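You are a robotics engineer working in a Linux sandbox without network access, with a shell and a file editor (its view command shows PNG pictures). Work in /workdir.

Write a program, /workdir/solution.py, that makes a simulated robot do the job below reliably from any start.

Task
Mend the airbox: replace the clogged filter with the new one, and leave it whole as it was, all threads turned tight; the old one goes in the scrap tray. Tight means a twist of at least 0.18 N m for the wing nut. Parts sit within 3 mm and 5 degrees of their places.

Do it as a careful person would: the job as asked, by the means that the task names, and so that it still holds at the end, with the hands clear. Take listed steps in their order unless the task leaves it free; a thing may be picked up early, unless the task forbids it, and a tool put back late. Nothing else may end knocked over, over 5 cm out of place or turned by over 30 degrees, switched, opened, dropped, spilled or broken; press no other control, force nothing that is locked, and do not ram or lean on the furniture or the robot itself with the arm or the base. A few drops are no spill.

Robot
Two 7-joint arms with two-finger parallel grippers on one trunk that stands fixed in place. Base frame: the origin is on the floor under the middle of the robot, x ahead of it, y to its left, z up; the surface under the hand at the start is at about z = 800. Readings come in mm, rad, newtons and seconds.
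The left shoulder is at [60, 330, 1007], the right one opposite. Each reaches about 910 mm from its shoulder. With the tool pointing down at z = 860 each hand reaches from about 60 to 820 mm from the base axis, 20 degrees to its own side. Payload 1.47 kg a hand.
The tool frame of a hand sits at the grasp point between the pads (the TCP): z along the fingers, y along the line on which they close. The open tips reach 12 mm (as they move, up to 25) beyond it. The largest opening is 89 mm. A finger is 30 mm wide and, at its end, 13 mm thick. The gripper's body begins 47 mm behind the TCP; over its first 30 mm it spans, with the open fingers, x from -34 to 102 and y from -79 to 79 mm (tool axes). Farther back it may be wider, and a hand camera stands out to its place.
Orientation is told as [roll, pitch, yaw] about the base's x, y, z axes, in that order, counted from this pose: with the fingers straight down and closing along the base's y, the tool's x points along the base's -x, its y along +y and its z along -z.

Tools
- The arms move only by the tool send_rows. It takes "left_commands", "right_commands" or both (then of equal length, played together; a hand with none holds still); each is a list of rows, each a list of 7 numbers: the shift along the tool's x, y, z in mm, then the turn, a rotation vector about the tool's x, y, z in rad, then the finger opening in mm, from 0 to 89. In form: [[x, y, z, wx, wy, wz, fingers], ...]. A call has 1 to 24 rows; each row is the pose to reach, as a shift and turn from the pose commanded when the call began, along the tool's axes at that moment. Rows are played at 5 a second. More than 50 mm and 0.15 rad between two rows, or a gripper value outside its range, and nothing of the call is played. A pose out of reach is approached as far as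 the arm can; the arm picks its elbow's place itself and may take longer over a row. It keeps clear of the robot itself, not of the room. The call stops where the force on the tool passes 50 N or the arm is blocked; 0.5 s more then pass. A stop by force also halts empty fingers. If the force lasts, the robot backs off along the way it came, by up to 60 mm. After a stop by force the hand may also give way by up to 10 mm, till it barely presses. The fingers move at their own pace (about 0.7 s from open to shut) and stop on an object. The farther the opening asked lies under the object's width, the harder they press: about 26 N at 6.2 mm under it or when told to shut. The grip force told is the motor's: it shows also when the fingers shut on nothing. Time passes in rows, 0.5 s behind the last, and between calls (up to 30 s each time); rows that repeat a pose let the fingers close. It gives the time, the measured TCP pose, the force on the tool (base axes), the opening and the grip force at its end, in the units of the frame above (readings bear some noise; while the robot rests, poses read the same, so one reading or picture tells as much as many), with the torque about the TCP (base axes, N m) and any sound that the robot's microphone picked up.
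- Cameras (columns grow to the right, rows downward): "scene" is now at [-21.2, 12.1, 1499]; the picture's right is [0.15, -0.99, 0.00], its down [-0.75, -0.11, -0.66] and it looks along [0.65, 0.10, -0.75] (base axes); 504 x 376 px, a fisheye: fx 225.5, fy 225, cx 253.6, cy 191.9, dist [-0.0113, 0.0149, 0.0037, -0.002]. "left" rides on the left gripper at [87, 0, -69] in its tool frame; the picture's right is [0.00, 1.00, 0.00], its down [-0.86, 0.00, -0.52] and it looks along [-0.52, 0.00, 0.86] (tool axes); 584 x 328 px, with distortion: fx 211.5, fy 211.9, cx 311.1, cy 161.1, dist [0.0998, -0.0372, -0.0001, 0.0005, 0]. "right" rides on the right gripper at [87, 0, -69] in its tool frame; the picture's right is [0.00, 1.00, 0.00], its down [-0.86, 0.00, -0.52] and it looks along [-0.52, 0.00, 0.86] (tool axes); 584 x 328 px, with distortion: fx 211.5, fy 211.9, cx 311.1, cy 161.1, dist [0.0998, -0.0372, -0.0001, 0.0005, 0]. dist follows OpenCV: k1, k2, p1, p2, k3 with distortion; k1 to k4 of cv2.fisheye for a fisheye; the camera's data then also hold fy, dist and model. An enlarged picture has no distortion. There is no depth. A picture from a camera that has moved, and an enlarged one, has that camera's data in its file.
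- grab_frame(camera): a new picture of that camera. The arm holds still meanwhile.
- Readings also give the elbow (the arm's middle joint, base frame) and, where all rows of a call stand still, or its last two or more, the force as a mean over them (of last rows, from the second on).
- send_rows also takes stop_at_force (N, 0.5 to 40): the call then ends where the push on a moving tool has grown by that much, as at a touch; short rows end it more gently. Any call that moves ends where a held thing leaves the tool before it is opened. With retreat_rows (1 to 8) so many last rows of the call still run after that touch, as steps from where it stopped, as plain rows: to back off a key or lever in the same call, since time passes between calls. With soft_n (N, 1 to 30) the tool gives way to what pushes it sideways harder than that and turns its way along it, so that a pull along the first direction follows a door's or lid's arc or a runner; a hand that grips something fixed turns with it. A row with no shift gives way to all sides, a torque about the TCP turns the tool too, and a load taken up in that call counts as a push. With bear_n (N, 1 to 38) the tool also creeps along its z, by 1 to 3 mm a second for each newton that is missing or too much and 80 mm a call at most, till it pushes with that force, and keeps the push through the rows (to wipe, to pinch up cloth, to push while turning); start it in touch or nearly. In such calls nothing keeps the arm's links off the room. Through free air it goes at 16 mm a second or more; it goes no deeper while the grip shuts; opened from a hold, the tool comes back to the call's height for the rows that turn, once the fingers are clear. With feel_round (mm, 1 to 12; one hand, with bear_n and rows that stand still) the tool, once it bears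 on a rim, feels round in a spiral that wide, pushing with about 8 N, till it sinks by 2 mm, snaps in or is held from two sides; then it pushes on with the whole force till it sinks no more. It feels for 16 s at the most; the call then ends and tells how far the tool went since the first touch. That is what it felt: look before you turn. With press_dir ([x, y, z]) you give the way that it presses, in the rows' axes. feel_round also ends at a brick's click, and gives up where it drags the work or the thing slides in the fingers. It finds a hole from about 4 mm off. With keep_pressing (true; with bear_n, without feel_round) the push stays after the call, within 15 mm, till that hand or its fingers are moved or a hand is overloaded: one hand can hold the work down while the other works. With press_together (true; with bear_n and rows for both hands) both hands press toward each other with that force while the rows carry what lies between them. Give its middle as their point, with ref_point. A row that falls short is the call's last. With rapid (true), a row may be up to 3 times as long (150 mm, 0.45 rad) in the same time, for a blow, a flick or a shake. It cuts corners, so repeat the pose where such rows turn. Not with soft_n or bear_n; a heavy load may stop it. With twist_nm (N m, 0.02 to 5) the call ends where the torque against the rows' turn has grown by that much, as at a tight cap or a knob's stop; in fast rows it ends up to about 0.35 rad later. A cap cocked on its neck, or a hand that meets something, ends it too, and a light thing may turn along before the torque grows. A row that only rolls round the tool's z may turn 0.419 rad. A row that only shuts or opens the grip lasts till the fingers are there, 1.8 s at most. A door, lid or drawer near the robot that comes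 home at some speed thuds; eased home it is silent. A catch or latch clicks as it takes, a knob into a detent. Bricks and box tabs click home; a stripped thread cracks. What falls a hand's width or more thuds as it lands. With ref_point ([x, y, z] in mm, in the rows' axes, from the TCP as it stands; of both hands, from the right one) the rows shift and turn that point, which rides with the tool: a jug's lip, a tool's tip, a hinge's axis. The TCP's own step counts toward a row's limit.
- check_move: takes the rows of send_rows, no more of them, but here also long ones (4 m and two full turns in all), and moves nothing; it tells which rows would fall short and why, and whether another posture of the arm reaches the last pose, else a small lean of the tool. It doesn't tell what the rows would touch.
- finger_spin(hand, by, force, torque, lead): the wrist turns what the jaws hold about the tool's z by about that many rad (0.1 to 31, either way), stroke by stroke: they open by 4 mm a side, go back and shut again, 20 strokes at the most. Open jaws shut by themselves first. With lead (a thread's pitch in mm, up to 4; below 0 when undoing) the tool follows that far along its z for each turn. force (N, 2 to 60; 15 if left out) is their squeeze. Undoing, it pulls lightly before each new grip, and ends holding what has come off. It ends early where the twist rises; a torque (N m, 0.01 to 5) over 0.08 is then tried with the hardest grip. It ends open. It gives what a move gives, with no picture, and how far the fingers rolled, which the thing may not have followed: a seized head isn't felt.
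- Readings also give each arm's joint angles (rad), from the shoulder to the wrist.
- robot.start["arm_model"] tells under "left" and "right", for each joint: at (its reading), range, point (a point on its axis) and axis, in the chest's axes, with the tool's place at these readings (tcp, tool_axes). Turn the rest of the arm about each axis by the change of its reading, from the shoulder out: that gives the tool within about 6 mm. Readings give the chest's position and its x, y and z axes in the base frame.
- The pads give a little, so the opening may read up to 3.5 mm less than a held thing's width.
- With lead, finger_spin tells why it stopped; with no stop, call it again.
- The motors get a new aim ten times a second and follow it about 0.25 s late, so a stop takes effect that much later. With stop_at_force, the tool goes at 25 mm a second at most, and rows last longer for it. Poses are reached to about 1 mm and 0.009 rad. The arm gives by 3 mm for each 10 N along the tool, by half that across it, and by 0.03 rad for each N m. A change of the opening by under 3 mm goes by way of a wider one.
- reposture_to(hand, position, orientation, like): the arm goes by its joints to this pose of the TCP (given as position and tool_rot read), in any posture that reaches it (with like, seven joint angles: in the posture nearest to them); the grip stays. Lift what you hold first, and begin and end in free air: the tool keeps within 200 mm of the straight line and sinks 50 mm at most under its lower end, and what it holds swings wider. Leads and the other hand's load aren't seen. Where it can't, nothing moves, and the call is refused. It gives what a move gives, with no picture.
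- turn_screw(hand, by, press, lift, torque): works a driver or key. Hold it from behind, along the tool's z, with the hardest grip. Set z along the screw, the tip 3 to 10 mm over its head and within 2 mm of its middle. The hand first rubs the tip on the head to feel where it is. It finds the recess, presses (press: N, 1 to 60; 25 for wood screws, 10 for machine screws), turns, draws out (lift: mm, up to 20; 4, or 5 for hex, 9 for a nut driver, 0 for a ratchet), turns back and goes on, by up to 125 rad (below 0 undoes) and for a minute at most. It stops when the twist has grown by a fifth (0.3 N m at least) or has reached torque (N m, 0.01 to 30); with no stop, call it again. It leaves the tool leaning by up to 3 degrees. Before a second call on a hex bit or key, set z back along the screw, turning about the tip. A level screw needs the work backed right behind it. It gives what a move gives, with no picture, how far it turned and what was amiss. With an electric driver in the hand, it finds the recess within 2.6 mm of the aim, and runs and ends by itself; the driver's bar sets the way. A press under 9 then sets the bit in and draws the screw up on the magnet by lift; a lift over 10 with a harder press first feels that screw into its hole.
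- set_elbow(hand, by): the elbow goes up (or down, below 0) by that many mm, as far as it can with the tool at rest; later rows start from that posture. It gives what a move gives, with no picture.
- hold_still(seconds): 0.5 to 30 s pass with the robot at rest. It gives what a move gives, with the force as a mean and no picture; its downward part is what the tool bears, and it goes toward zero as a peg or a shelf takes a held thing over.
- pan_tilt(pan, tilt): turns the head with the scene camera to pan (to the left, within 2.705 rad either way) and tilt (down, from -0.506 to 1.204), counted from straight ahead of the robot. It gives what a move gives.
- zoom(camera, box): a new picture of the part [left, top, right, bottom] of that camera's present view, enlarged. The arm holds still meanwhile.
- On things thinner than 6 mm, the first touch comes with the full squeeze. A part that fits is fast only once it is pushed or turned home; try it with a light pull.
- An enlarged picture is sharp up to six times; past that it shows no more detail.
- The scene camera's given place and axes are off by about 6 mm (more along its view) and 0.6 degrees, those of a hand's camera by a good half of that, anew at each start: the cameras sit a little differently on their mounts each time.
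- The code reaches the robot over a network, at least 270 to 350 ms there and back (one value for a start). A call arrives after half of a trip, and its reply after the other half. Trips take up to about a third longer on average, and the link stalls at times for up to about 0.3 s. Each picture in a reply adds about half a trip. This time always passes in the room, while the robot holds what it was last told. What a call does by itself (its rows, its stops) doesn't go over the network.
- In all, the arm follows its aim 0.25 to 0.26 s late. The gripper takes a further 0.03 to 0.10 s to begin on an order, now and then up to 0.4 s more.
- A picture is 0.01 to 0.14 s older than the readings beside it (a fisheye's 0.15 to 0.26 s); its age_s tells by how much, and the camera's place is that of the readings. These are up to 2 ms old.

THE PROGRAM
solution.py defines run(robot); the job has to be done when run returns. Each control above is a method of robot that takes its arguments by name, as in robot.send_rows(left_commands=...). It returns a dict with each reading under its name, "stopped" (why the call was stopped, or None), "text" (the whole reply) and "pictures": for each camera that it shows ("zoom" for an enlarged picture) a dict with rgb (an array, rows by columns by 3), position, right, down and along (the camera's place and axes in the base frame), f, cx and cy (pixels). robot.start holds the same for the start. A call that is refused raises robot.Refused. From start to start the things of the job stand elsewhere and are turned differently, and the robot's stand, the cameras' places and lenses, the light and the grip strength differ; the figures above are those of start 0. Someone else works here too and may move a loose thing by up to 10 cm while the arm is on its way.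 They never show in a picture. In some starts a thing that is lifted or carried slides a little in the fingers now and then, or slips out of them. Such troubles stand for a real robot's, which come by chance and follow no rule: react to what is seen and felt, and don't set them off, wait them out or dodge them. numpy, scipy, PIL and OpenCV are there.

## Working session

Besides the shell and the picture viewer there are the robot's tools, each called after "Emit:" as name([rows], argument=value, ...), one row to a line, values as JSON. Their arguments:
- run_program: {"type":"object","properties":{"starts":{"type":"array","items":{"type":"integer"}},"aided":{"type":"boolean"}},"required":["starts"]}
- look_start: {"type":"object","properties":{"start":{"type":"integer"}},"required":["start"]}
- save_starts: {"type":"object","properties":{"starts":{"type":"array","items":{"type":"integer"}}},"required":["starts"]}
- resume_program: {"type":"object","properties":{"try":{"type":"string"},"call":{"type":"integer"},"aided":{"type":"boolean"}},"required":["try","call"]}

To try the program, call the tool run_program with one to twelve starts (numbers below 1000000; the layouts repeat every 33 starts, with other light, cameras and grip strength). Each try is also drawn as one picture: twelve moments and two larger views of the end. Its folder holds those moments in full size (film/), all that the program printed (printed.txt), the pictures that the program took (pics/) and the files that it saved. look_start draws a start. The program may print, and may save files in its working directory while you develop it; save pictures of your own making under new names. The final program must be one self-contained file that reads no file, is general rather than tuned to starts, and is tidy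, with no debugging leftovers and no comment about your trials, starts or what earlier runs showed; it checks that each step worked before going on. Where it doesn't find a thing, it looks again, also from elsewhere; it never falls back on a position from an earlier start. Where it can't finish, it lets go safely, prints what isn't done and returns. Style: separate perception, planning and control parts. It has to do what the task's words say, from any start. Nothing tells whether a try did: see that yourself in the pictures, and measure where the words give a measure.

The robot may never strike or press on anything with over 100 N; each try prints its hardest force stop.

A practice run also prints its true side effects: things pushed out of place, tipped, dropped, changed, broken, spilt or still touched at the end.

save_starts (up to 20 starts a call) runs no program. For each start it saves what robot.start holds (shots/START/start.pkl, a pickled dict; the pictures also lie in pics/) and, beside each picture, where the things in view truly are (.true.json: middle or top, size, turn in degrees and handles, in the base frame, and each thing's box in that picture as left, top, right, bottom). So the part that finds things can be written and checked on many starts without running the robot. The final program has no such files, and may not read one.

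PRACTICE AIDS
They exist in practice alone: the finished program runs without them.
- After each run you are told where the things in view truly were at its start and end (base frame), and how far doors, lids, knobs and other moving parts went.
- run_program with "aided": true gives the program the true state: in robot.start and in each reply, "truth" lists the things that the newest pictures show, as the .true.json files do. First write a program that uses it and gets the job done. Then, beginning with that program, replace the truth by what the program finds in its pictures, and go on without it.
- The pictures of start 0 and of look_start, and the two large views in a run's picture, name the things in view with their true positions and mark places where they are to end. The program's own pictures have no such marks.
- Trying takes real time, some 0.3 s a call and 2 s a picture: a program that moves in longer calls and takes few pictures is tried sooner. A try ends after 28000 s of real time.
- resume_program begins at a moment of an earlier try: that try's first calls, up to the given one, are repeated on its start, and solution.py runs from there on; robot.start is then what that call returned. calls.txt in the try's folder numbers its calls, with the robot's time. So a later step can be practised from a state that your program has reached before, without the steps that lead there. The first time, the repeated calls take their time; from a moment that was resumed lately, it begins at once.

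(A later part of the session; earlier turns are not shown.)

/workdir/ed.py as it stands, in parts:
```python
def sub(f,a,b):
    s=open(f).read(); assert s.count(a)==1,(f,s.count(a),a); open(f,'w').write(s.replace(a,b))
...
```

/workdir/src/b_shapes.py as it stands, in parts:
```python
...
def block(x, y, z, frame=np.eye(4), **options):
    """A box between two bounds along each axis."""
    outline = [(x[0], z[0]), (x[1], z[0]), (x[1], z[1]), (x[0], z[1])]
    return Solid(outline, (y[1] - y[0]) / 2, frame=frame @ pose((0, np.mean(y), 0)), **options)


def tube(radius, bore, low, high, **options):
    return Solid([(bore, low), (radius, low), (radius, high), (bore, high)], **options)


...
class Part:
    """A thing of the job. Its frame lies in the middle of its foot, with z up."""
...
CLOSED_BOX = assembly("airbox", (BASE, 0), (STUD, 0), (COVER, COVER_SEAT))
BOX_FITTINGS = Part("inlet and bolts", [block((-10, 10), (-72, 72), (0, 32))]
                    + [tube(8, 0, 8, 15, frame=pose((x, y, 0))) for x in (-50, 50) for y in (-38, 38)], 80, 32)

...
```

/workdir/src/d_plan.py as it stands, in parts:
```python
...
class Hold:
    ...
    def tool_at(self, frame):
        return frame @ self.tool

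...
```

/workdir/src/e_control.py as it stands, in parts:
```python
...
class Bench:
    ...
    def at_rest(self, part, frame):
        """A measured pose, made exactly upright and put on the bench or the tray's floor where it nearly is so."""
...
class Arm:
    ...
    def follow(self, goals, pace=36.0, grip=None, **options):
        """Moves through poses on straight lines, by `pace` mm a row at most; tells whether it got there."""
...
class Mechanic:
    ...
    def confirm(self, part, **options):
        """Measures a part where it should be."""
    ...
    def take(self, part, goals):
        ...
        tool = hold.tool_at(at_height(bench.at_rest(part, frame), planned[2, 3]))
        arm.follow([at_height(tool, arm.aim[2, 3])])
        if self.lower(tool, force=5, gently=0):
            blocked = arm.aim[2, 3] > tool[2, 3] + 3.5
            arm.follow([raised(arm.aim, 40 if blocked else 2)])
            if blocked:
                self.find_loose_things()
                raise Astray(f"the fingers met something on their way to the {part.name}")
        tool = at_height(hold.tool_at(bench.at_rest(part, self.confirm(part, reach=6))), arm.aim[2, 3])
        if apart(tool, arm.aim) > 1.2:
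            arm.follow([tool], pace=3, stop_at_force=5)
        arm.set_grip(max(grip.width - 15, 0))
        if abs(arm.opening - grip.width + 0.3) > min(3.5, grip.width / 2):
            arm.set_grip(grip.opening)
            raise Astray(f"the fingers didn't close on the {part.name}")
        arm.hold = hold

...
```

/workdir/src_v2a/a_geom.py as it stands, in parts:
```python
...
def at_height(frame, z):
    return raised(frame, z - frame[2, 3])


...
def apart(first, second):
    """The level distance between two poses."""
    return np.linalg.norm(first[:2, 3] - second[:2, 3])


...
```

```bash
cd /workdir && cat hook.py inject.py mk.sh ev.sh ed.py mv.py dev.py t8.py t14.py t12.py; ls runs | tail -30
```

```text
# ---------------- development hook (never in the final file)
import pickle as _pk, time as _tm, traceback as _tb
np.set_printoptions(precision=2,suppress=True,linewidth=220)
_S=dict(t=0,truth={},n=0,call=0,depth=0,tt={},ev=[],f=open('log.txt','w'))
_NAMES={'wing nut':'wing nut','cover':'grey airbox cover','new filter':'new filter','clogged filter':'clogged filter','scrap tray':'scrap tray'}
def _ps(T): return 'None' if T is None else '[%.1f %.1f %.1f y%.0f t%.1f]'%(*T[:3,3],np.degrees(yaw_of(T)),np.degrees(tilt_of(T)))
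def _tr(part):
    t=_S['truth'].get(_NAMES.get(part.name))
    return '' if t is None else 'TRUE[%d %d %d y%d t%d]@%d'%(*t['centre'][:2],t['foot_top_z'][0],t['yaw'],t['tilt'],_S['tt'][t['name']])
def _log(*a): print('%3d %5.1f'%(_S['call'],_S['t']),' '*_S['depth'],*a,flush=True,file=_S['f'])
class _Proxy:
    def __init__(s,r): s._r=r; s.start=r.start; s.Refused=r.Refused
    def __getattr__(s,n):
        f=getattr(s._r,n)
        def g(**k):
            try: r=f(**k)
            except s.Refused as e: _log('REFUSED',n,e); raise
            _S['call']+=1; _S['t']=r.get('time_s',_S['t'])
            for t in r.get('truth',[]):
                if 'centre' in t:
                    o=_S['truth'].get(t['name']); m=_S.get('m'); h=m and m.arm and m.arm.hold
                    if o and t['name'] in _NAMES.values() and not(h and _NAMES[h.part.name]==t['name']) and np.linalg.norm(np.subtract(o['centre'],t['centre']))>6: _log('JUMP',t['name'],o['centre'],'->',t['centre'],'tilt',t['tilt'])
                    _S['truth'][t['name']]=t; _S['tt'][t['name']]=_S['call']
            x=[l for l in r['text'].split('\n') if any(w in l for w in('out of reach','sound','heard','thud','click','crack'))]
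            st=r.get('stopped')
            if st and ('changed by as much' in st or 'torque grew' in st): st=None
            if st or x: _log('!',n,(st or '')[:150],x or '')
            return r
        return g
def _wrap(cls,name,after=None,before=None):
    f=getattr(cls,name); static=isinstance(cls.__dict__[name],staticmethod)
    def g(*a,**k):
        if before: before(*a,**k)
        _S['depth']+=1
        try: r=f(*a,**k)
        except Trouble as e:
            if not getattr(e,'told',0): e.told=1; _log('EXC',name,type(e).__name__,e)
            raise
        finally: _S['depth']-=1
        if after: after(r,*a,**k)
        return r
    setattr(cls,name,staticmethod(g) if static else g)
def _save(v,arm,*a,**k):
    _S['n']+=1; _S['view']=v
    _pk.dump(dict(picture={**v.picture,'rgb':cv2.imencode('.png',v.picture['rgb'])[1]},frame=v.frame,tool=arm.aim,measured=arm.measured,opening=arm.opening,truth=dict(_S['truth']),things=[(p.name,f) for p,f in _S['m'].bench.places.items()],box=_S['m'].bench.box,hold=arm.hold and (arm.hold.part.name,arm.hold.tool)),open('v%03d.pkl'%_S['call'],'wb'))
_wrap(Arm,'close_up',_save); _wrap(Arm,'overview',_save)
_wrap(Lookout,'measure',lambda r,s,arm,p,g,**k:_log('measure',p.name,_ps(r),'%.2f'%(likeness(_S['view'],p,g if r is None else r,s.bench.things(p)+([(arm.hold.part,arm.hold.part_at(arm.aim))] if arm.hold else []))[0]),'guess',_ps(g),_tr(p)))
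_wrap(Lookout,'in_hand',lambda r,arm:_log('in_hand',r.part.name,'d',inverse(r.tool)[:3,3]-inverse(arm.hold.tool)[:3,3],'rot',np.degrees(Rotation.from_matrix(r.tool[:3,:3].T@arm.hold.tool[:3,:3]).as_rotvec()),_ps(r.part_at(arm.aim)),'%.2f'%likeness(_S['view'],r.part,r.part_at(arm.aim))[0],'open',arm.opening,_tr(r.part)))
_wrap(Lookout,'find_all',lambda r,s,a:_log('found',_ps(s.bench.box),[(p.name,_ps(f)) for p,f in s.bench.places.items()]))
_cal=calibrate
def calibrate(mount,tools,seen,box,bench):
    m,b=_cal(mount,tools,seen,box,bench)
    _S['cal']=(inverse(mount)@m,[carry(t@m@s,95*UP)-carry(b,95*UP) for t,s in zip(tools,seen)])
    return m,b
_wrap(Mechanic,'survey',lambda r,s:_log('survey',s.arm.side,_ps(s.bench.box),_tr(COVER),'mount',_S['cal'][0][:3,3],'n',len(_S['cal'][1]),'res %.1f'%np.std(_S['cal'][1]),'edges',[(round(np.degrees(np.arctan2(o[1],o[0]))),int(d)) for o,d in s.bench.edges]))
_wrap(Mechanic,'find',lambda r,s,p:_log('find',p.name,_ps(s.bench.places[p]),_tr(p)))
_wrap(Mechanic,'take',lambda r,s,p,pl:_log('TOOK',p.name,'g%d tilt %.0f wind %.1f stretch %.2f'%(GRIPS[p].index(s.arm.hold.grip),180-np.degrees(tilt_of(s.arm.hold.tool)),s.arm.reach.wind(s.arm.aim),s.arm.reach.stretch(s.arm.aim)),'open',s.arm.opening,'F',s.arm.force,'q',s.arm.joints))
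_wrap(Mechanic,'release',lambda r,s:_log('PUT',_S['p'].name,_ps(s.bench.places[_S['p']]),_tr(_S['p'])),lambda s:_S.update(p=s.arm.hold.part))
_wrap(Mechanic,'put'); _wrap(Mechanic,'move'); _wrap(Mechanic,'work_with',lambda r,s,a:_log('ARM',a.side)); _wrap(Mechanic,'turn_nut'); _wrap(Mechanic,'see_nut'); _wrap(Mechanic,'bring'); _wrap(Mechanic,'travel')
_wrap(Mechanic,'lower',lambda r,s,t,**k:r and _log('touch z %.1f of %.1f'%(s.arm.measured[2,3],t[2,3]),'F',s.arm.force,_tr(s.arm.hold.part) if s.arm.hold else ''))
_wrap(Mechanic,'stroke',lambda r,s,a,**k:_log('stroke %.2f z %.1f'%(a,s.arm.aim[2,3]),r,'open',s.arm.opening,'F',s.arm.force,'T',s.arm.torque[2],_tr(NUT)))
_wrap(Mechanic,'nut_is_free',lambda r,s:_log('free',r))
_wrap(Mechanic,'pull_tight',lambda r,s:_log('tight',r,s.arm.torque,s.arm.force,_tr(NUT)))
_init=Mechanic.__init__
def _i(s,robot): _S['m']=s; _init(s,robot)
Mechanic.__init__=_i
_run=run
def run(robot):
    _S['rng']=np.random.default_rng(int(robot.start['pictures']['scene']['rgb'].sum()))
    if '_inject' in globals(): _inject()
    t=_tm.process_time(); _run(_Proxy(robot)); _log('END cpu %.0f'%(_tm.process_time()-t),[_tr(p) for p in(NUT,COVER,NEW_FILTER,OLD_FILTER,TRAY)])

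_pin=pin_down
def pin_down(views,part,guess,others):
    r=_pin(views,part,guess,others); _log('pin',part.name,_ps(r.frame),'%.2f'%r.score,'guess',_ps(guess),_tr(part)); return r

def _inject():
    send=Arm.send; rng=_S['rng']
    def dropping(s,rows,**o):
        if s.hold and not o and len(rows)>=4 and _S.get('p_drop',0)>rng.random():
            k=int(rng.integers(1,len(rows))); h=s.hold
            at=h.part_at(s.aim@pose(rows[k][:3],turn(rows[k][3:6])))
            rows=[list(r) for r in rows[:k+3]]
            for r in rows[k:]: r[6]=h.grip.width+14
            send(s,rows); s.hold=None; send(s,[[0,0,0,0,0,0,0 if h.part is NUT and 0 else h.grip.width+14]]*2); s.hold=h; s.opening=0
            b=_S['m'].bench.box; t=_S['truth'].get(_NAMES[h.part.name])
            _log('INJECT',h.part.name,'at r %.0f z %.0f'%(apart(at,b),at[2,3]-800),'-> r %.0f moved %.0f'%(np.linalg.norm(t['centre'][:2]-b[:2,3]),np.linalg.norm(t['centre'][:2]-at[:2,3])),_tr(h.part))
            return False
        return send(s,rows,**o)
    Arm.send=dropping
def _run(robot):
    m=Mechanic(robot)
    try:
        m.get_ready(); _S['p_drop']=0.4; m.remove_nut(); m.park(COVER); m.scrap(OLD_FILTER)
        for i in range(3):
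            m.refit(NEW_FILTER); m.refit(COVER)
            try: m.seat(NUT)
            except OutOfReach: m.park(COVER); m.refit(COVER); m.seat(NUT)
            _log('ROUND',i)
            if _S['call']>520 or i==2: break
            m.free_nut(); m.park(COVER); m.park(NEW_FILTER)
    except Trouble as e: print('Stopped',e); _log('STOPPED',e)
    _S['p_drop']=0; m.let_go()
cd /workdir; cat src/[a-z]_*.py > solution.py; [ "$1" = final ] || cat hook.py $1 >> solution.py; python3 -c "import ast;ast.parse(open('/workdir/solution.py').read())"; python3 -m pyflakes solution.py 2>/dev/null; wc -l solution.py
# notable events of a run number
for d in $(ls -d runs/$1_start* | sort -V); do echo "== $d nutmiss $(grep -c 'touch z 94[3-9]' $d/log.txt) $(grep -h 'tight True' $d/log.txt | awk '{print $1,$7,$8}') $(grep survey $d/log.txt | sed -E 's/.*survey (l|r).* (n [0-9].*)/\1 \2/')"; grep -E "JUMP|EXC|REFUSED|None|  ! |INJECT${2:+|$2}" $d/log.txt | sed -E 's/ q \[.*//; s/ +/ /g; s/; the commanded pose is now the measured one//' | cut -c1-170 | head -${3:-14}; done
def sub(f,a,b):
    s=open(f).read(); assert s.count(a)==1,(f,s.count(a),a); open(f,'w').write(s.replace(a,b))
def between(f,a,b,new):
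    s=open(f).read(); assert s.count(a)==1,(f,s.count(a),a); i=s.index(a); j=s.index(b,i) if b else len(s); open(f,'w').write(s[:i]+new+s[j:])
G,S,P,L,C=['src/'+n for n in('a_geom.py','b_shapes.py','c_percept.py','d_plan.py','e_control.py')]
import sys
from t8 import *
ims=[]
for a in sys.argv[1:]:
    r,n=a.split(':'); r=r.replace('_','_start') if 'start' not in r else r
    v,d=lv(r,int(n)); im=np.ascontiguousarray(v.picture['rgb'][:,:,::-1]); im=cv2.resize(im,(584,328))
    cv2.putText(im,a,(4,14),0,0.5,(0,255,0),1); ims.append(im)
while len(ims)%3: ims.append(ims[0]*0)
cv2.imwrite('v/a.png',np.vstack([np.hstack(ims[i:i+3]) for i in range(0,len(ims),3)]))
import pickle,glob,sys,time,os
src=''.join(open(f).read() for f in sorted(glob.glob('/workdir/src/[a-z]_*.py')))
exec(compile(src,'src','exec'))
from mont import mont
np.set_printoptions(precision=3,suppress=True,linewidth=200)
def load(f): return pickle.load(open(f,'rb'))
def draw(view,things,scale=1,text='',cols=((0,255,0),(255,255,0),(255,0,255),(0,255,255))):
    im=cv2.resize(view.picture['rgb'][:,:,::-1].copy(),None,fx=scale,fy=scale,interpolation=cv2.INTER_CUBIC)
    for i,(p,f) in enumerate(things):
        pts,_,seen=visible_edges(view,p,f,things[:i]+things[i+1:])
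        for u in (view.project(pts[seen])+0.5)*scale-0.5:
            if abs(u).max()<1e4: cv2.circle(im,(int(round(u[0]*8)),int(round(u[1]*8))),5,cols[i%len(cols)],-1,cv2.LINE_AA,3)
    cv2.putText(im,text,(5,18),0,0.55,(0,255,0),1)
    return im
def ps(T): return np.r_[T[:3,3].round(2),np.degrees(yaw_of(T)).round(1),np.degrees(tilt_of(T)).round(1)]

import json
def rpy(r): return Rotation.from_euler('xyz',r).as_matrix()@FINGERS_DOWN
def shot(s):
    d=load(f'/workdir/shots/{s}/start.pkl'); th={}
    for c in ['scene','left','right']:
        for t in json.load(open(f'/workdir/shots/{s}/pics/000_{c}.true.json'))['things']:
            if 'centre' in t: th.setdefault(t['name'],t)
    V=[View(d['pictures']['scene'])]+[View(d['pictures'][h],hiding=[(fingers(89),pose(d[h+'_position'],rpy(d[h+'_tool_rot'])))]) for h in('left','right')]
    return d,V,th
from dev import *
def lv(run,n):
    d=load(f'runs/{run}/v{n:03d}.pkl'); p=dict(d['picture']); p['rgb']=cv2.imdecode(p['rgb'],1)
    return View(p,d['frame'],[(fingers(d['opening']),d['tool'])]),d
if __name__=='__main__':
    ims=[]
    for n in (5,21,31,121):
        v,d=lv('020_start1',n)
        ims.append(cv2.resize(v.picture['rgb'][:,:,::-1],(700,394)))
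    cv2.imwrite('v/a.png',np.vstack([np.hstack(ims[:2]),np.hstack(ims[2:])]))
from t8 import *
import re
PARTS={p.name:p for p in(NUT,COVER,NEW_FILTER,OLD_FILTER,TRAY)}
def others(d,part): return [(OPEN_BOX,d['box'])]+[(PARTS[n],f) for n,f in d['things'] if n!=part.name]
if __name__=='__main__':
  res={}
  for r in sorted(glob.glob('runs/024_start*')):
    run=r.split('/')[1]
    for l in open(r+'/log.txt'):
        m=re.match(r'\s*(\d+) .*measure (clogged filter|new filter|cover|wing nut) .*TRUE\[(\S+) (\S+) (\S+) y(\S+) t0\]@(\d+)',l)
        if not m or m[2]=='wing nut': continue
        v,d=lv(run,int(m[1])); p=PARTS[m[2]]; f=upright([float(m[i]) for i in(3,4,5)])
        if not v.contains(v.project(f[:3,3]+30*UP),60): continue
        o=others(d,p); f=refine([v],p,f,(2,2,1,0,0,0),o,reach=2)
        e,c=match(v,p,f,o); res.setdefault(m[2],[]).append((round(float(likeness(v,p,f,o)[0]),2),round(float(e[0]),2),round(float(c[0]),2),run[9:],m[1]))
  for k,x in res.items(): x.sort(); print(k,len(x),x[:9],x[len(x)//2])
from dev import *
AM=load('arm_model.pkl')
from multiprocessing import Pool
def setup(s):
    d,V,th=shot(s); b=Bench(); c=th['grey airbox cover']
    b.box=upright((*c['centre'][:2],800),np.radians(c['yaw']))
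    tr=th.get('scrap tray') or {4:dict(centre=[614,165],yaw=-111),22:dict(centre=[541,-280],yaw=-100),28:dict(centre=[522,-300],yaw=-100),30:dict(centre=[574,-160],yaw=-120)}[s]
    b.places={NEW_FILTER:upright((*th['new filter']['centre'][:2],800)),TRAY:upright((*tr['centre'][:2],800),np.radians(tr['yaw'])),COVER:b.seat(31),OLD_FILTER:b.seat(30),NUT:b.seat(114,1.0)}
    b.edges=[(heading(np.radians(c['yaw']-90)),136.)]; b.views=V[1:]
    return b
R={h:Reach(AM[h],np.array([0,0,1007.])) for h in('left','right')}
def f(s):
    rng=np.random.default_rng(s); b=setup(s); base=dict(b.places)
    h=min(R,key=lambda h:max(np.array([np.linalg.norm((x[:3,3]-R[h].shoulder)[:2]) for x in(b.box,b.places[NEW_FILTER],b.places[TRAY])])/(660,830,790)))
    P=Planner(R[h],b); P2=Planner(R['left' if h=='right' else 'right'],b)
    o=f'{s:2d} {h[0]} d %d %d '%tuple(np.linalg.norm((b.box[:3,3]-p.reach.shoulder)[:2]) for p in(P,P2))
    park=lambda p:(lambda fr:P.free_spots(p,yaw_of(fr)))
    seat=lambda p,z:(lambda fr:[Place(b.seat(z,0 if p is COVER else yaw_of(fr)))])
    tray=lambda fr:[Place(upright(carry(b.places[TRAY],(x,y,4)),yaw_of(fr))) for x,y in((0,0),(20,0),(-20,0))]
    for k,(p,pl) in enumerate(((NUT,park(NUT)),(COVER,park(COVER)),(OLD_FILTER,tray),(NEW_FILTER,seat(NEW_FILTER,30)),(COVER,seat(COVER,31)),(NUT,seat(NUT,114)))):
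        if k>=2:
            m=TRAY if k==2 else p; keep=b.places[m]; sky=P.skyline(without=m); res=''
            while len(res)<6:
                fr=shifted(keep,rng.uniform(60,100)*heading(rng.uniform(0,7)))
                pts=carry(fr,m.cloud*(1,1,0))+UP
                if sky.headroom(pts,6)<0 or ((pts-b.box[:3,3])@b.edges[0][0]).max()>130: continue
                b.places[m]=fr
                res+='.' if P.choose_grasp(p,b.places[p],pl(b.places[p])) is not None else 'o' if P2.choose_grasp(p,b.places[p],pl(b.places[p])) is not None else 'X'
            b.places[m]=keep; o+=res+' '
        fr=b.places[p]; hold=P.choose_grasp(p,fr,pl(fr))
        if hold is None: o+='| NO '+p.name; break
        goal,route=P.choose_place(hold.tool_at(fr),hold,pl(fr)); b.places[p]=goal
    return o
if __name__=='__main__':
    print(vars(R['left']))
    for o in Pool(2).imap(f,range(33)): print(o,flush=True)
021_start3
021_start4
021_start5
021_start6
022_start0
023_start0
024_start0
024_start12
024_start17
024_start22
024_start25
024_start27
024_start28
024_start30
024_start4
024_start5
024_start7
024_start9
025_start0
025_start12
025_start16
025_start17
025_start19
025_start23
025_start25
025_start28
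025_start32
025_start4
025_start5
025_start9
```

```bash
cd /workdir && cp -r src src_v2b && python3 - <<'E'
from ed import *
sub(S,'''BOX_FITTINGS = Part("inlet and bolts", [block((-10, 10), (-72, 72), (0, 32))]
''','''BOX_FITTINGS = Part("inlet, bolts and room round the stud", [block((-10, 10), (-72, 72), (0, 32)), tube(9, 0, 0, 122, step=1.2)]
''')
sub(S,'for x in (-50, 50) for y in (-38, 38)], 80, 32)','for x in (-50, 50) for y in (-38, 38)], 80, 122)')
sub(C,'''        tool = at_height(hold.tool_at(bench.at_rest(part, self.confirm(part, reach=6))), arm.aim[2, 3])
        if apart(tool, arm.aim) > 1.2:
            arm.follow([tool], pace=3, stop_at_force=5)
''','''        with suppress(Astray):
            tool = hold.tool_at(bench.at_rest(part, self.confirm(part, reach=6)))
        if apart(tool, arm.aim) > 1.2:
            arm.follow([at_height(tool, arm.aim[2, 3])], pace=3, stop_at_force=5)
''')
E
export OMP_NUM_THREADS=1 OPENBLAS_NUM_THREADS=1; bash mk.sh; cat t16.py | head -40; cat t17.py | head -60
```

```text
1750 solution.py
from t12 import *
import collections
def g(s):
    rng=np.random.default_rng(s); b=setup(s); out=[]
    h=min(R,key=lambda h:max(np.array([np.linalg.norm((x[:3,3]-R[h].shoulder)[:2]) for x in(b.box,b.places[NEW_FILTER],b.places[TRAY])])/(660,830,790)))
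    P=Planner(R[h],b); sky=P.skyline(without=NUT); spots=P.free_spots(NUT,0)
    way=WAYS[int(sys.argv[1])]
    while len(out)<12:
        r=rng.uniform(45,150); pt=b.box[:3,3]+r*heading(rng.uniform(0,7))
        if (pt-b.box[:3,3])@b.edges[0][0]>110: continue
        for fl in(0,4,8):
            fr=pose(pt+fl*UP)@upright((0,0,0),rng.uniform(0,7))@resting(NUT,np.zeros(3),*way)
            if sky.headroom(carry(fr,NUT.cloud)+0.6*UP,0)>=0: break
        else: continue
        b.places[NUT]=fr; hold=P.choose_grasp(NUT,fr,spots)
        out.append((int(r//25*25),'none' if hold is None else GRIPS[NUT].index(hold.grip)))
    return out
WAYS=[(0,0)]+TUMBLES[NUT]
if __name__=='__main__':
    c=collections.Counter(x for o in Pool(2).imap(g,range(0,33,2)) for x in o)
    for r in(25,50,75,100,125): print(r,{k:c[r,k] for k in(0,1,2,3,'none')})
from t12 import *
def g(s):
    b=setup(s); h=min(R,key=lambda h:max(np.array([np.linalg.norm((x[:3,3]-R[h].shoulder)[:2]) for x in(b.box,b.places[NEW_FILTER],b.places[TRAY])])/(660,830,790)))
    P=Planner(R[h],b); im=np.full((250,250,3),255,np.uint8); c=b.box[:2,3]; txt=f'{s}{h[0]}'
    px=lambda p:(int(125-(p[1]-c[1])*.45),int(125-(p[0]-c[0])*.45))
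    for p in(NUT,COVER):
        fr=b.places[p]; sp=P.free_spots(p,0); hold=P.choose_grasp(p,fr,sp); goal,_=P.choose_place(hold.tool_at(fr),hold,sp); b.places[p]=goal
        txt+=' e%d t%d'%(136-(goal[:3,3]-b.box[:3,3])@b.edges[0][0],180-np.degrees(tilt_of(hold.tool)))
    for part,f in b.things()+[(BOX_FITTINGS,b.box)]:
        for p in carry(f,part.cloud[::3]): cv2.circle(im,px(p),0,{COVER:(255,0,0),NUT:(0,0,255),NEW_FILTER:(0,140,255)}.get(part,(170,170,170)),-1)
    o=b.edges[0][0]; e=b.box[:3,3]+136*o; t=np.cross(o,UP); cv2.line(im,px(e+400*t),px(e-400*t),(0,0,0))
    d,V,th=shot(s)
    cv2.putText(im,txt,(3,12),0,0.42,(0,100,0)); im[:,-1]=im[-1]=0
    return im
if __name__=='__main__':
    I=Pool(2).map(g,[0,1,3,4,5,6,7,9,10,12,15,16,19,22,23,24,25,26,28,30,31])
    cv2.imwrite('v/a.png',np.vstack([np.hstack(I[i:i+7]) for i in(0,7,14)]))
```

Emit:
run_program(starts=[34,35,36,39,41,43,44,46,47,48,51,53], aided=true)

```text
start 34: the program ran to its end; ended at 665 s after 331 calls; force stops 0; side effects: none; picture: runs/026_start34/film.png
truly, at the start (base frame, mm): new filter middle [598.0, 169.0, 829.0], turned 163.0 degrees; grey airbox cover middle [544.0, 21.0, 870.0], turned -135.0 degrees; wing nut middle [544.0, 21.0, 917.0], turned -135.0 degrees; scrap tray top [407.0, -161.0, 804.0], turned -170.0 degrees; scrap tray middle [407.0, -161.0, 815.0], turned -170.0 degrees; cover bolt middle [714.0, -332.0, 938.0], turned -135.0 degrees
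truly, at the end (base frame, mm): new filter middle [544.0, 22.0, 859.0], turned 163.0 degrees; grey airbox cover middle [544.0, 21.0, 869.0], turned -136.0 degrees; wing nut middle [544.0, 21.0, 917.0], turned 57.0 degrees; clogged filter middle [406.0, -160.0, 833.0], turned -135.0 degrees; scrap tray top [407.0, -161.0, 804.0], turned -170.0 degrees; scrap tray middle [407.0, -161.0, 815.0], turned -170.0 degrees
truly, parts that move: gear selector star turns from 0 (shut) to 216 (open) degrees: 0 at the start, 0 to 0 on the way, 0 at the end; crankshaft turns from 0 (shut) to 360 (open) degrees: 0 at the start, 0 to 0 on the way, 0 at the end; main shaft turns from 0 (shut) to 360 (open) degrees: 0 at the start, 0 to 0 on the way, 0 at the end; right carton flap turns from 0 (shut) to 190 (open) degrees: -0 at the start, -0 to -0 on the way, -0 at the end
The airbox is mended.

start 35: the program ran to its end; ended at 856 s after 428 calls; force stops 0; side effects: none; picture: runs/026_start35/film.png
truly, at the start (base frame, mm): new filter middle [705.0, 102.0, 829.0], turned -152.0 degrees; grey airbox cover middle [544.0, 21.0, 870.0], turned -135.0 degrees; wing nut middle [544.0, 21.0, 917.0], turned -135.0 degrees; scrap tray top [406.0, -138.0, 804.0], turned -166.0 degrees; scrap tray middle [406.0, -138.0, 815.0], turned -166.0 degrees; cover bolt middle [714.0, -332.0, 938.0], turned -135.0 degrees
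truly, at the end (base frame, mm): new filter middle [545.0, 21.0, 859.0], turned -153.0 degrees; grey airbox cover middle [545.0, 21.0, 870.0], turned -130.0 degrees; wing nut middle [615.0, 127.0, 807.0], turned -19.0 degrees; clogged filter middle [407.0, -138.0, 833.0], turned -135.0 degrees; scrap tray top [406.0, -138.0, 804.0], turned -166.0 degrees; scrap tray middle [406.0, -138.0, 815.0], turned -166.0 degrees
truly, parts that move: gear selector star turns from 0 (shut) to 216 (open) degrees: 0 at the start, 0 to 0 on the way, 0 at the end; right carton flap turns from 0 (shut) to 190 (open) degrees: -0 at the start, -0 to -0 on the way, -0 at the end; crankshaft turns from 0 (shut) to 360 (open) degrees: 0 at the start, 0 to 0 on the way, 0 at the end; main shaft turns from 0 (shut) to 360 (open) degrees: 0 at the start, 0 to 0 on the way, 0 at the end
Stopped: the wing nut doesn't get tight on the cover. Not done: put the wing nut back and turn it tight; check that the clogged filter is in the tray.

start 36: the program ran to its end; ended at 714 s after 324 calls; force stops 0; side effects: none; picture: runs/026_start36/film.png
truly, at the start (base frame, mm): new filter middle [743.0, 217.0, 829.0], turned -37.0 degrees; grey airbox cover middle [615.0, 92.0, 870.0], turned -135.0 degrees; wing nut middle [615.0, 92.0, 917.0], turned -135.0 degrees; scrap tray top [517.0, -102.0, 804.0], turned -156.0 degrees; scrap tray middle [517.0, -102.0, 815.0], turned -156.0 degrees
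truly, at the end (base frame, mm): new filter middle [615.0, 92.0, 859.0], turned -36.0 degrees; grey airbox cover middle [615.0, 92.0, 869.0], turned -134.0 degrees; wing nut middle [615.0, 92.0, 917.0], turned 49.0 degrees; clogged filter middle [517.0, -102.0, 833.0], turned -135.0 degrees; scrap tray top [517.0, -102.0, 804.0], turned -156.0 degrees; scrap tray middle [517.0, -102.0, 815.0], turned -156.0 degrees
truly, parts that move: gear selector star turns from 0 (shut) to 216 (open) degrees: 0 at the start, 0 to 0 on the way, 0 at the end; crankshaft turns from 0 (shut) to 360 (open) degrees: 0 at the start, 0 to 0 on the way, 0 at the end; main shaft turns from 0 (shut) to 360 (open) degrees: 0 at the start, 0 to 0 on the way, 0 at the end
The airbox is mended.

start 39: the program ran to its end; ended at 597 s after 300 calls; force stops 0; side effects: none; picture: runs/026_start39/film.png
truly, at the start (base frame, mm): new filter middle [880.0, 203.0, 829.0], turned 177.0 degrees; grey airbox cover middle [651.0, 127.0, 870.0], turned -135.0 degrees; wing nut middle [651.0, 127.0, 917.0], turned -135.0 degrees; scrap tray top [496.0, -27.0, 804.0], turned -121.0 degrees; scrap tray middle [496.0, -27.0, 815.0], turned -121.0 degrees
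truly, at the end (base frame, mm): new filter middle [650.0, 127.0, 859.0], turned 176.0 degrees; grey airbox cover middle [650.0, 127.0, 869.0], turned -134.0 degrees; wing nut middle [650.0, 127.0, 917.0], turned 76.0 degrees; clogged filter middle [496.0, -27.0, 833.0], turned -135.0 degrees; scrap tray top [496.0, -27.0, 804.0], turned -121.0 degrees; scrap tray middle [496.0, -27.0, 815.0], turned -121.0 degrees
truly, parts that move: gear selector star turns from 0 (shut) to 216 (open) degrees: 0 at the start, 0 to 0 on the way, 0 at the end; right carton flap turns from 0 (shut) to 190 (open) degrees: -0 at the start, -0 to -0 on the way, -0 at the end; crankshaft turns from 0 (shut) to 360 (open) degrees: 0 at the start, 0 to 0 on the way, 0 at the end; main shaft turns from 0 (shut) to 360 (open) degrees: 0 at the start, 0 to 0 on the way, 0 at the end
The airbox is mended.

start 41: the program ran to its end; ended at 590 s after 292 calls; force stops 0; side effects: none; picture: runs/026_start41/film.png
truly, at the start (base frame, mm): new filter middle [712.0, 156.0, 829.0], turned -95.0 degrees; grey airbox cover middle [580.0, 57.0, 870.0], turned -135.0 degrees; wing nut middle [580.0, 57.0, 917.0], turned -135.0 degrees; scrap tray top [470.0, -119.0, 804.0], turned -121.0 degrees; scrap tray middle [470.0, -119.0, 815.0], turned -121.0 degrees
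truly, at the end (base frame, mm): new filter middle [579.0, 57.0, 859.0], turned -95.0 degrees; grey airbox cover middle [580.0, 56.0, 869.0], turned -134.0 degrees; wing nut middle [580.0, 57.0, 917.0], turned 69.0 degrees; clogged filter middle [470.0, -120.0, 833.0], turned -135.0 degrees; scrap tray top [470.0, -119.0, 804.0], turned -121.0 degrees; scrap tray middle [470.0, -119.0, 815.0], turned -121.0 degrees
truly, parts that move: gear selector star turns from 0 (shut) to 216 (open) degrees: 0 at the start, 0 to 0 on the way, 0 at the end; crankshaft turns from 0 (shut) to 360 (open) degrees: 0 at the start, 0 to 0 on the way, 0 at the end; main shaft turns from 0 (shut) to 360 (open) degrees: 0 at the start, 0 to 0 on the way, 0 at the end
The airbox is mended.

start 43: the program ran to its end; ended at 649 s after 313 calls; force stops 0; side effects: none; picture: runs/026_start43/film.png
truly, at the start (base frame, mm): new filter middle [632.0, 166.0, 829.0], turned 62.0 degrees; grey airbox cover middle [580.0, 57.0, 870.0], turned -135.0 degrees; wing nut middle [580.0, 57.0, 917.0], turned -135.0 degrees; scrap tray top [527.0, -116.0, 804.0], turned -123.0 degrees; scrap tray middle [527.0, -116.0, 815.0], turned -123.0 degrees
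truly, at the end (base frame, mm): new filter middle [580.0, 57.0, 859.0], turned 63.0 degrees; grey airbox cover middle [579.0, 57.0, 869.0], turned -132.0 degrees; wing nut middle [580.0, 57.0, 917.0], turned 24.0 degrees; clogged filter middle [526.0, -116.0, 833.0], turned -135.0 degrees; scrap tray top [527.0, -116.0, 804.0], turned -123.0 degrees; scrap tray middle [527.0, -116.0, 815.0], turned -123.0 degrees
truly, parts that move: gear selector star turns from 0 (shut) to 216 (open) degrees: 0 at the start, 0 to 0 on the way, 0 at the end; crankshaft turns from 0 (shut) to 360 (open) degrees: 0 at the start, 0 to 0 on the way, 0 at the end; main shaft turns from 0 (shut) to 360 (open) degrees: 0 at the start, 0 to 0 on the way, 0 at the end; right carton flap turns from 0 (shut) to 190 (open) degrees: -0 at the start, -0 to -0 on the way, -0 at the end
The airbox is mended.

start 44: the program ran to its end; ended at 605 s after 293 calls; force stops 0; side effects: none; picture: runs/026_start44/film.png
truly, at the start (base frame, mm): new filter middle [684.0, 217.0, 829.0], turned -62.0 degrees; grey airbox cover middle [615.0, 92.0, 870.0], turned -135.0 degrees; wing nut middle [615.0, 92.0, 917.0], turned -135.0 degrees; scrap tray top [527.0, -69.0, 804.0], turned -152.0 degrees; scrap tray middle [527.0, -69.0, 815.0], turned -152.0 degrees
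truly, at the end (base frame, mm): new filter middle [615.0, 92.0, 859.0], turned -62.0 degrees; grey airbox cover middle [615.0, 92.0, 869.0], turned -135.0 degrees; wing nut middle [615.0, 92.0, 917.0], turned 57.0 degrees; clogged filter middle [525.0, -69.0, 833.0], turned -135.0 degrees; scrap tray top [527.0, -69.0, 804.0], turned -152.0 degrees; scrap tray middle [527.0, -69.0, 815.0], turned -152.0 degrees
truly, parts that move: gear selector star turns from 0 (shut) to 216 (open) degrees: 0 at the start, 0 to 0 on the way, 0 at the end; crankshaft turns from 0 (shut) to 360 (open) degrees: 0 at the start, 0 to 0 on the way, 0 at the end; main shaft turns from 0 (shut) to 360 (open) degrees: 0 at the start, 0 to 0 on the way, 0 at the end
The airbox is mended.

start 46: the program ran to its end; ended at 588 s after 295 calls; force stops 0; side effects: none; picture: runs/026_start46/film.png
truly, at the start (base frame, mm): new filter middle [804.0, 153.0, 829.0], turned 140.0 degrees; grey airbox cover middle [615.0, 92.0, 870.0], turned -135.0 degrees; wing nut middle [615.0, 92.0, 917.0], turned -135.0 degrees; scrap tray top [542.0, -126.0, 804.0], turned -116.0 degrees; scrap tray middle [542.0, -126.0, 815.0], turned -116.0 degrees
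truly, at the end (base frame, mm): new filter middle [615.0, 91.0, 859.0], turned 141.0 degrees; grey airbox cover middle [615.0, 92.0, 869.0], turned -134.0 degrees; wing nut middle [615.0, 92.0, 917.0], turned 119.0 degrees; clogged filter middle [541.0, -127.0, 833.0], turned -135.0 degrees; scrap tray top [542.0, -126.0, 804.0], turned -116.0 degrees; scrap tray middle [542.0, -126.0, 815.0], turned -116.0 degrees
truly, parts that move: gear selector star turns from 0 (shut) to 216 (open) degrees: 0 at the start, 0 to 0 on the way, 0 at the end; right carton flap turns from 0 (shut) to 190 (open) degrees: -0 at the start, -0 to -0 on the way, -0 at the end; crankshaft turns from 0 (shut) to 360 (open) degrees: 0 at the start, 0 to 0 on the way, 0 at the end; main shaft turns from 0 (shut) to 360 (open) degrees: 0 at the start, 0 to 0 on the way, 0 at the end
The airbox is mended.

start 47: the program ran to its end; ended at 638 s after 311 calls; force stops 0; side effects: none; picture: runs/026_start47/film.png
truly, at the start (base frame, mm): new filter middle [688.0, 103.0, 829.0], turned -39.0 degrees; grey airbox cover middle [580.0, -14.0, 870.0], turned -135.0 degrees; wing nut middle [580.0, -14.0, 917.0], turned -135.0 degrees; scrap tray top [456.0, -119.0, 804.0], turned -147.0 degrees; scrap tray middle [456.0, -119.0, 815.0], turned -147.0 degrees
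truly, at the end (base frame, mm): new filter middle [580.0, -14.0, 859.0], turned -39.0 degrees; grey airbox cover middle [580.0, -15.0, 869.0], turned -134.0 degrees; wing nut middle [580.0, -14.0, 917.0], turned 112.0 degrees; clogged filter middle [456.0, -119.0, 833.0], turned -135.0 degrees; scrap tray top [456.0, -119.0, 804.0], turned -147.0 degrees; scrap tray middle [456.0, -119.0, 815.0], turned -147.0 degrees; cover bolt middle [750.0, -367.0, 938.0], turned -135.0 degrees; gear selector star middle [793.0, -355.0, 913.0], turned to 0.0 degrees (shut 0.0, open 216.0)
truly, parts that move: gear selector star turns from 0 (shut) to 216 (open) degrees: 0 at the start, 0 to 0 on the way, 0 at the end; main shaft turns from 0 (shut) to 360 (open) degrees: 0 at the start, 0 to 0 on the way, 0 at the end
The airbox is mended.

start 48: the program ran to its end; ended at 562 s after 291 calls; force stops 0; side effects: none; picture: runs/026_start48/film.png
truly, at the start (base frame, mm): new filter middle [723.0, 7.0, 829.0], turned 170.0 degrees; grey airbox cover middle [580.0, -14.0, 870.0], turned -135.0 degrees; wing nut middle [580.0, -14.0, 917.0], turned -135.0 degrees; scrap tray top [511.0, -158.0, 804.0], turned -124.0 degrees; scrap tray middle [511.0, -158.0, 815.0], turned -124.0 degrees
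truly, at the end (base frame, mm): new filter middle [580.0, -13.0, 859.0], turned 171.0 degrees; grey airbox cover middle [580.0, -14.0, 869.0], turned -135.0 degrees; wing nut middle [580.0, -14.0, 917.0], turned -75.0 degrees; clogged filter middle [511.0, -157.0, 833.0], turned -135.0 degrees; scrap tray top [511.0, -158.0, 804.0], turned -124.0 degrees; scrap tray middle [511.0, -158.0, 815.0], turned -124.0 degrees; cover bolt middle [750.0, -367.0, 938.0], turned -135.0 degrees
truly, parts that move: gear selector star turns from 0 (shut) to 216 (open) degrees: 0 at the start, 0 to 0 on the way, 0 at the end; crankshaft turns from 0 (shut) to 360 (open) degrees: 0 at the start, 0 to 0 on the way, 0 at the end; main shaft turns from 0 (shut) to 360 (open) degrees: 0 at the start, 0 to 0 on the way, 0 at the end; right carton flap turns from 0 (shut) to 190 (open) degrees: -0 at the start, -0 to -0 on the way, -0 at the end
The airbox is mended.

start 51: the program ran to its end; ended at 624 s after 311 calls; force stops 0; side effects: none; picture: runs/026_start51/film.png
truly, at the start (base frame, mm): new filter middle [734.0, 191.0, 829.0], turned -51.0 degrees; grey airbox cover middle [615.0, 92.0, 870.0], turned -135.0 degrees; wing nut middle [615.0, 92.0, 917.0], turned -135.0 degrees; scrap tray top [463.0, -75.0, 804.0], turned -135.0 degrees; scrap tray middle [463.0, -75.0, 815.0], turned -135.0 degrees
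truly, at the end (base frame, mm): new filter middle [615.0, 92.0, 859.0], turned -51.0 degrees; grey airbox cover middle [615.0, 91.0, 869.0], turned -135.0 degrees; wing nut middle [615.0, 92.0, 917.0], turned 80.0 degrees; clogged filter middle [464.0, -77.0, 833.0], turned -75.0 degrees; scrap tray top [463.0, -75.0, 804.0], turned -135.0 degrees; scrap tray middle [463.0, -75.0, 815.0], turned -135.0 degrees
truly, parts that move: gear selector star turns from 0 (shut) to 216 (open) degrees: 0 at the start, 0 to 0 on the way, 0 at the end; crankshaft turns from 0 (shut) to 360 (open) degrees: 0 at the start, 0 to 0 on the way, 0 at the end; main shaft turns from 0 (shut) to 360 (open) degrees: 0 at the start, 0 to 0 on the way, 0 at the end
The airbox is mended.

start 53: the program ran to its end; ended at 628 s after 321 calls; force stops 0; side effects: none; picture: runs/026_start53/film.png
truly, at the start (base frame, mm): new filter middle [670.0, 140.0, 829.0], turned 88.0 degrees; grey airbox cover middle [544.0, -49.0, 870.0], turned -135.0 degrees; wing nut middle [544.0, -49.0, 917.0], turned -135.0 degrees; scrap tray top [468.0, -263.0, 804.0], turned -141.0 degrees; scrap tray middle [468.0, -263.0, 815.0], turned -141.0 degrees
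truly, at the end (base frame, mm): new filter middle [545.0, -50.0, 859.0], turned 88.0 degrees; grey airbox cover middle [545.0, -50.0, 869.0], turned -135.0 degrees; wing nut middle [544.0, -49.0, 917.0], turned 112.0 degrees; clogged filter middle [467.0, -263.0, 833.0], turned -135.0 degrees; scrap tray top [468.0, -263.0, 804.0], turned -141.0 degrees; scrap tray middle [468.0, -263.0, 815.0], turned -141.0 degrees; cover bolt middle [714.0, -403.0, 938.0], turned -135.0 degrees; cover bolt middle [815.0, -310.0, 938.0], turned -135.0 degrees
truly, parts that move: gear selector star turns from 0 (shut) to 216 (open) degrees: 0 at the start, 0 to 0 on the way, 0 at the end; main shaft turns from 0 (shut) to 360 (open) degrees: 0 at the start, 0 to 0 on the way, 0 at the end; crankshaft turns from 0 (shut) to 360 (open) degrees: 0 at the start, 0 to 0 on the way, 0 at the end
The airbox is mended.
```

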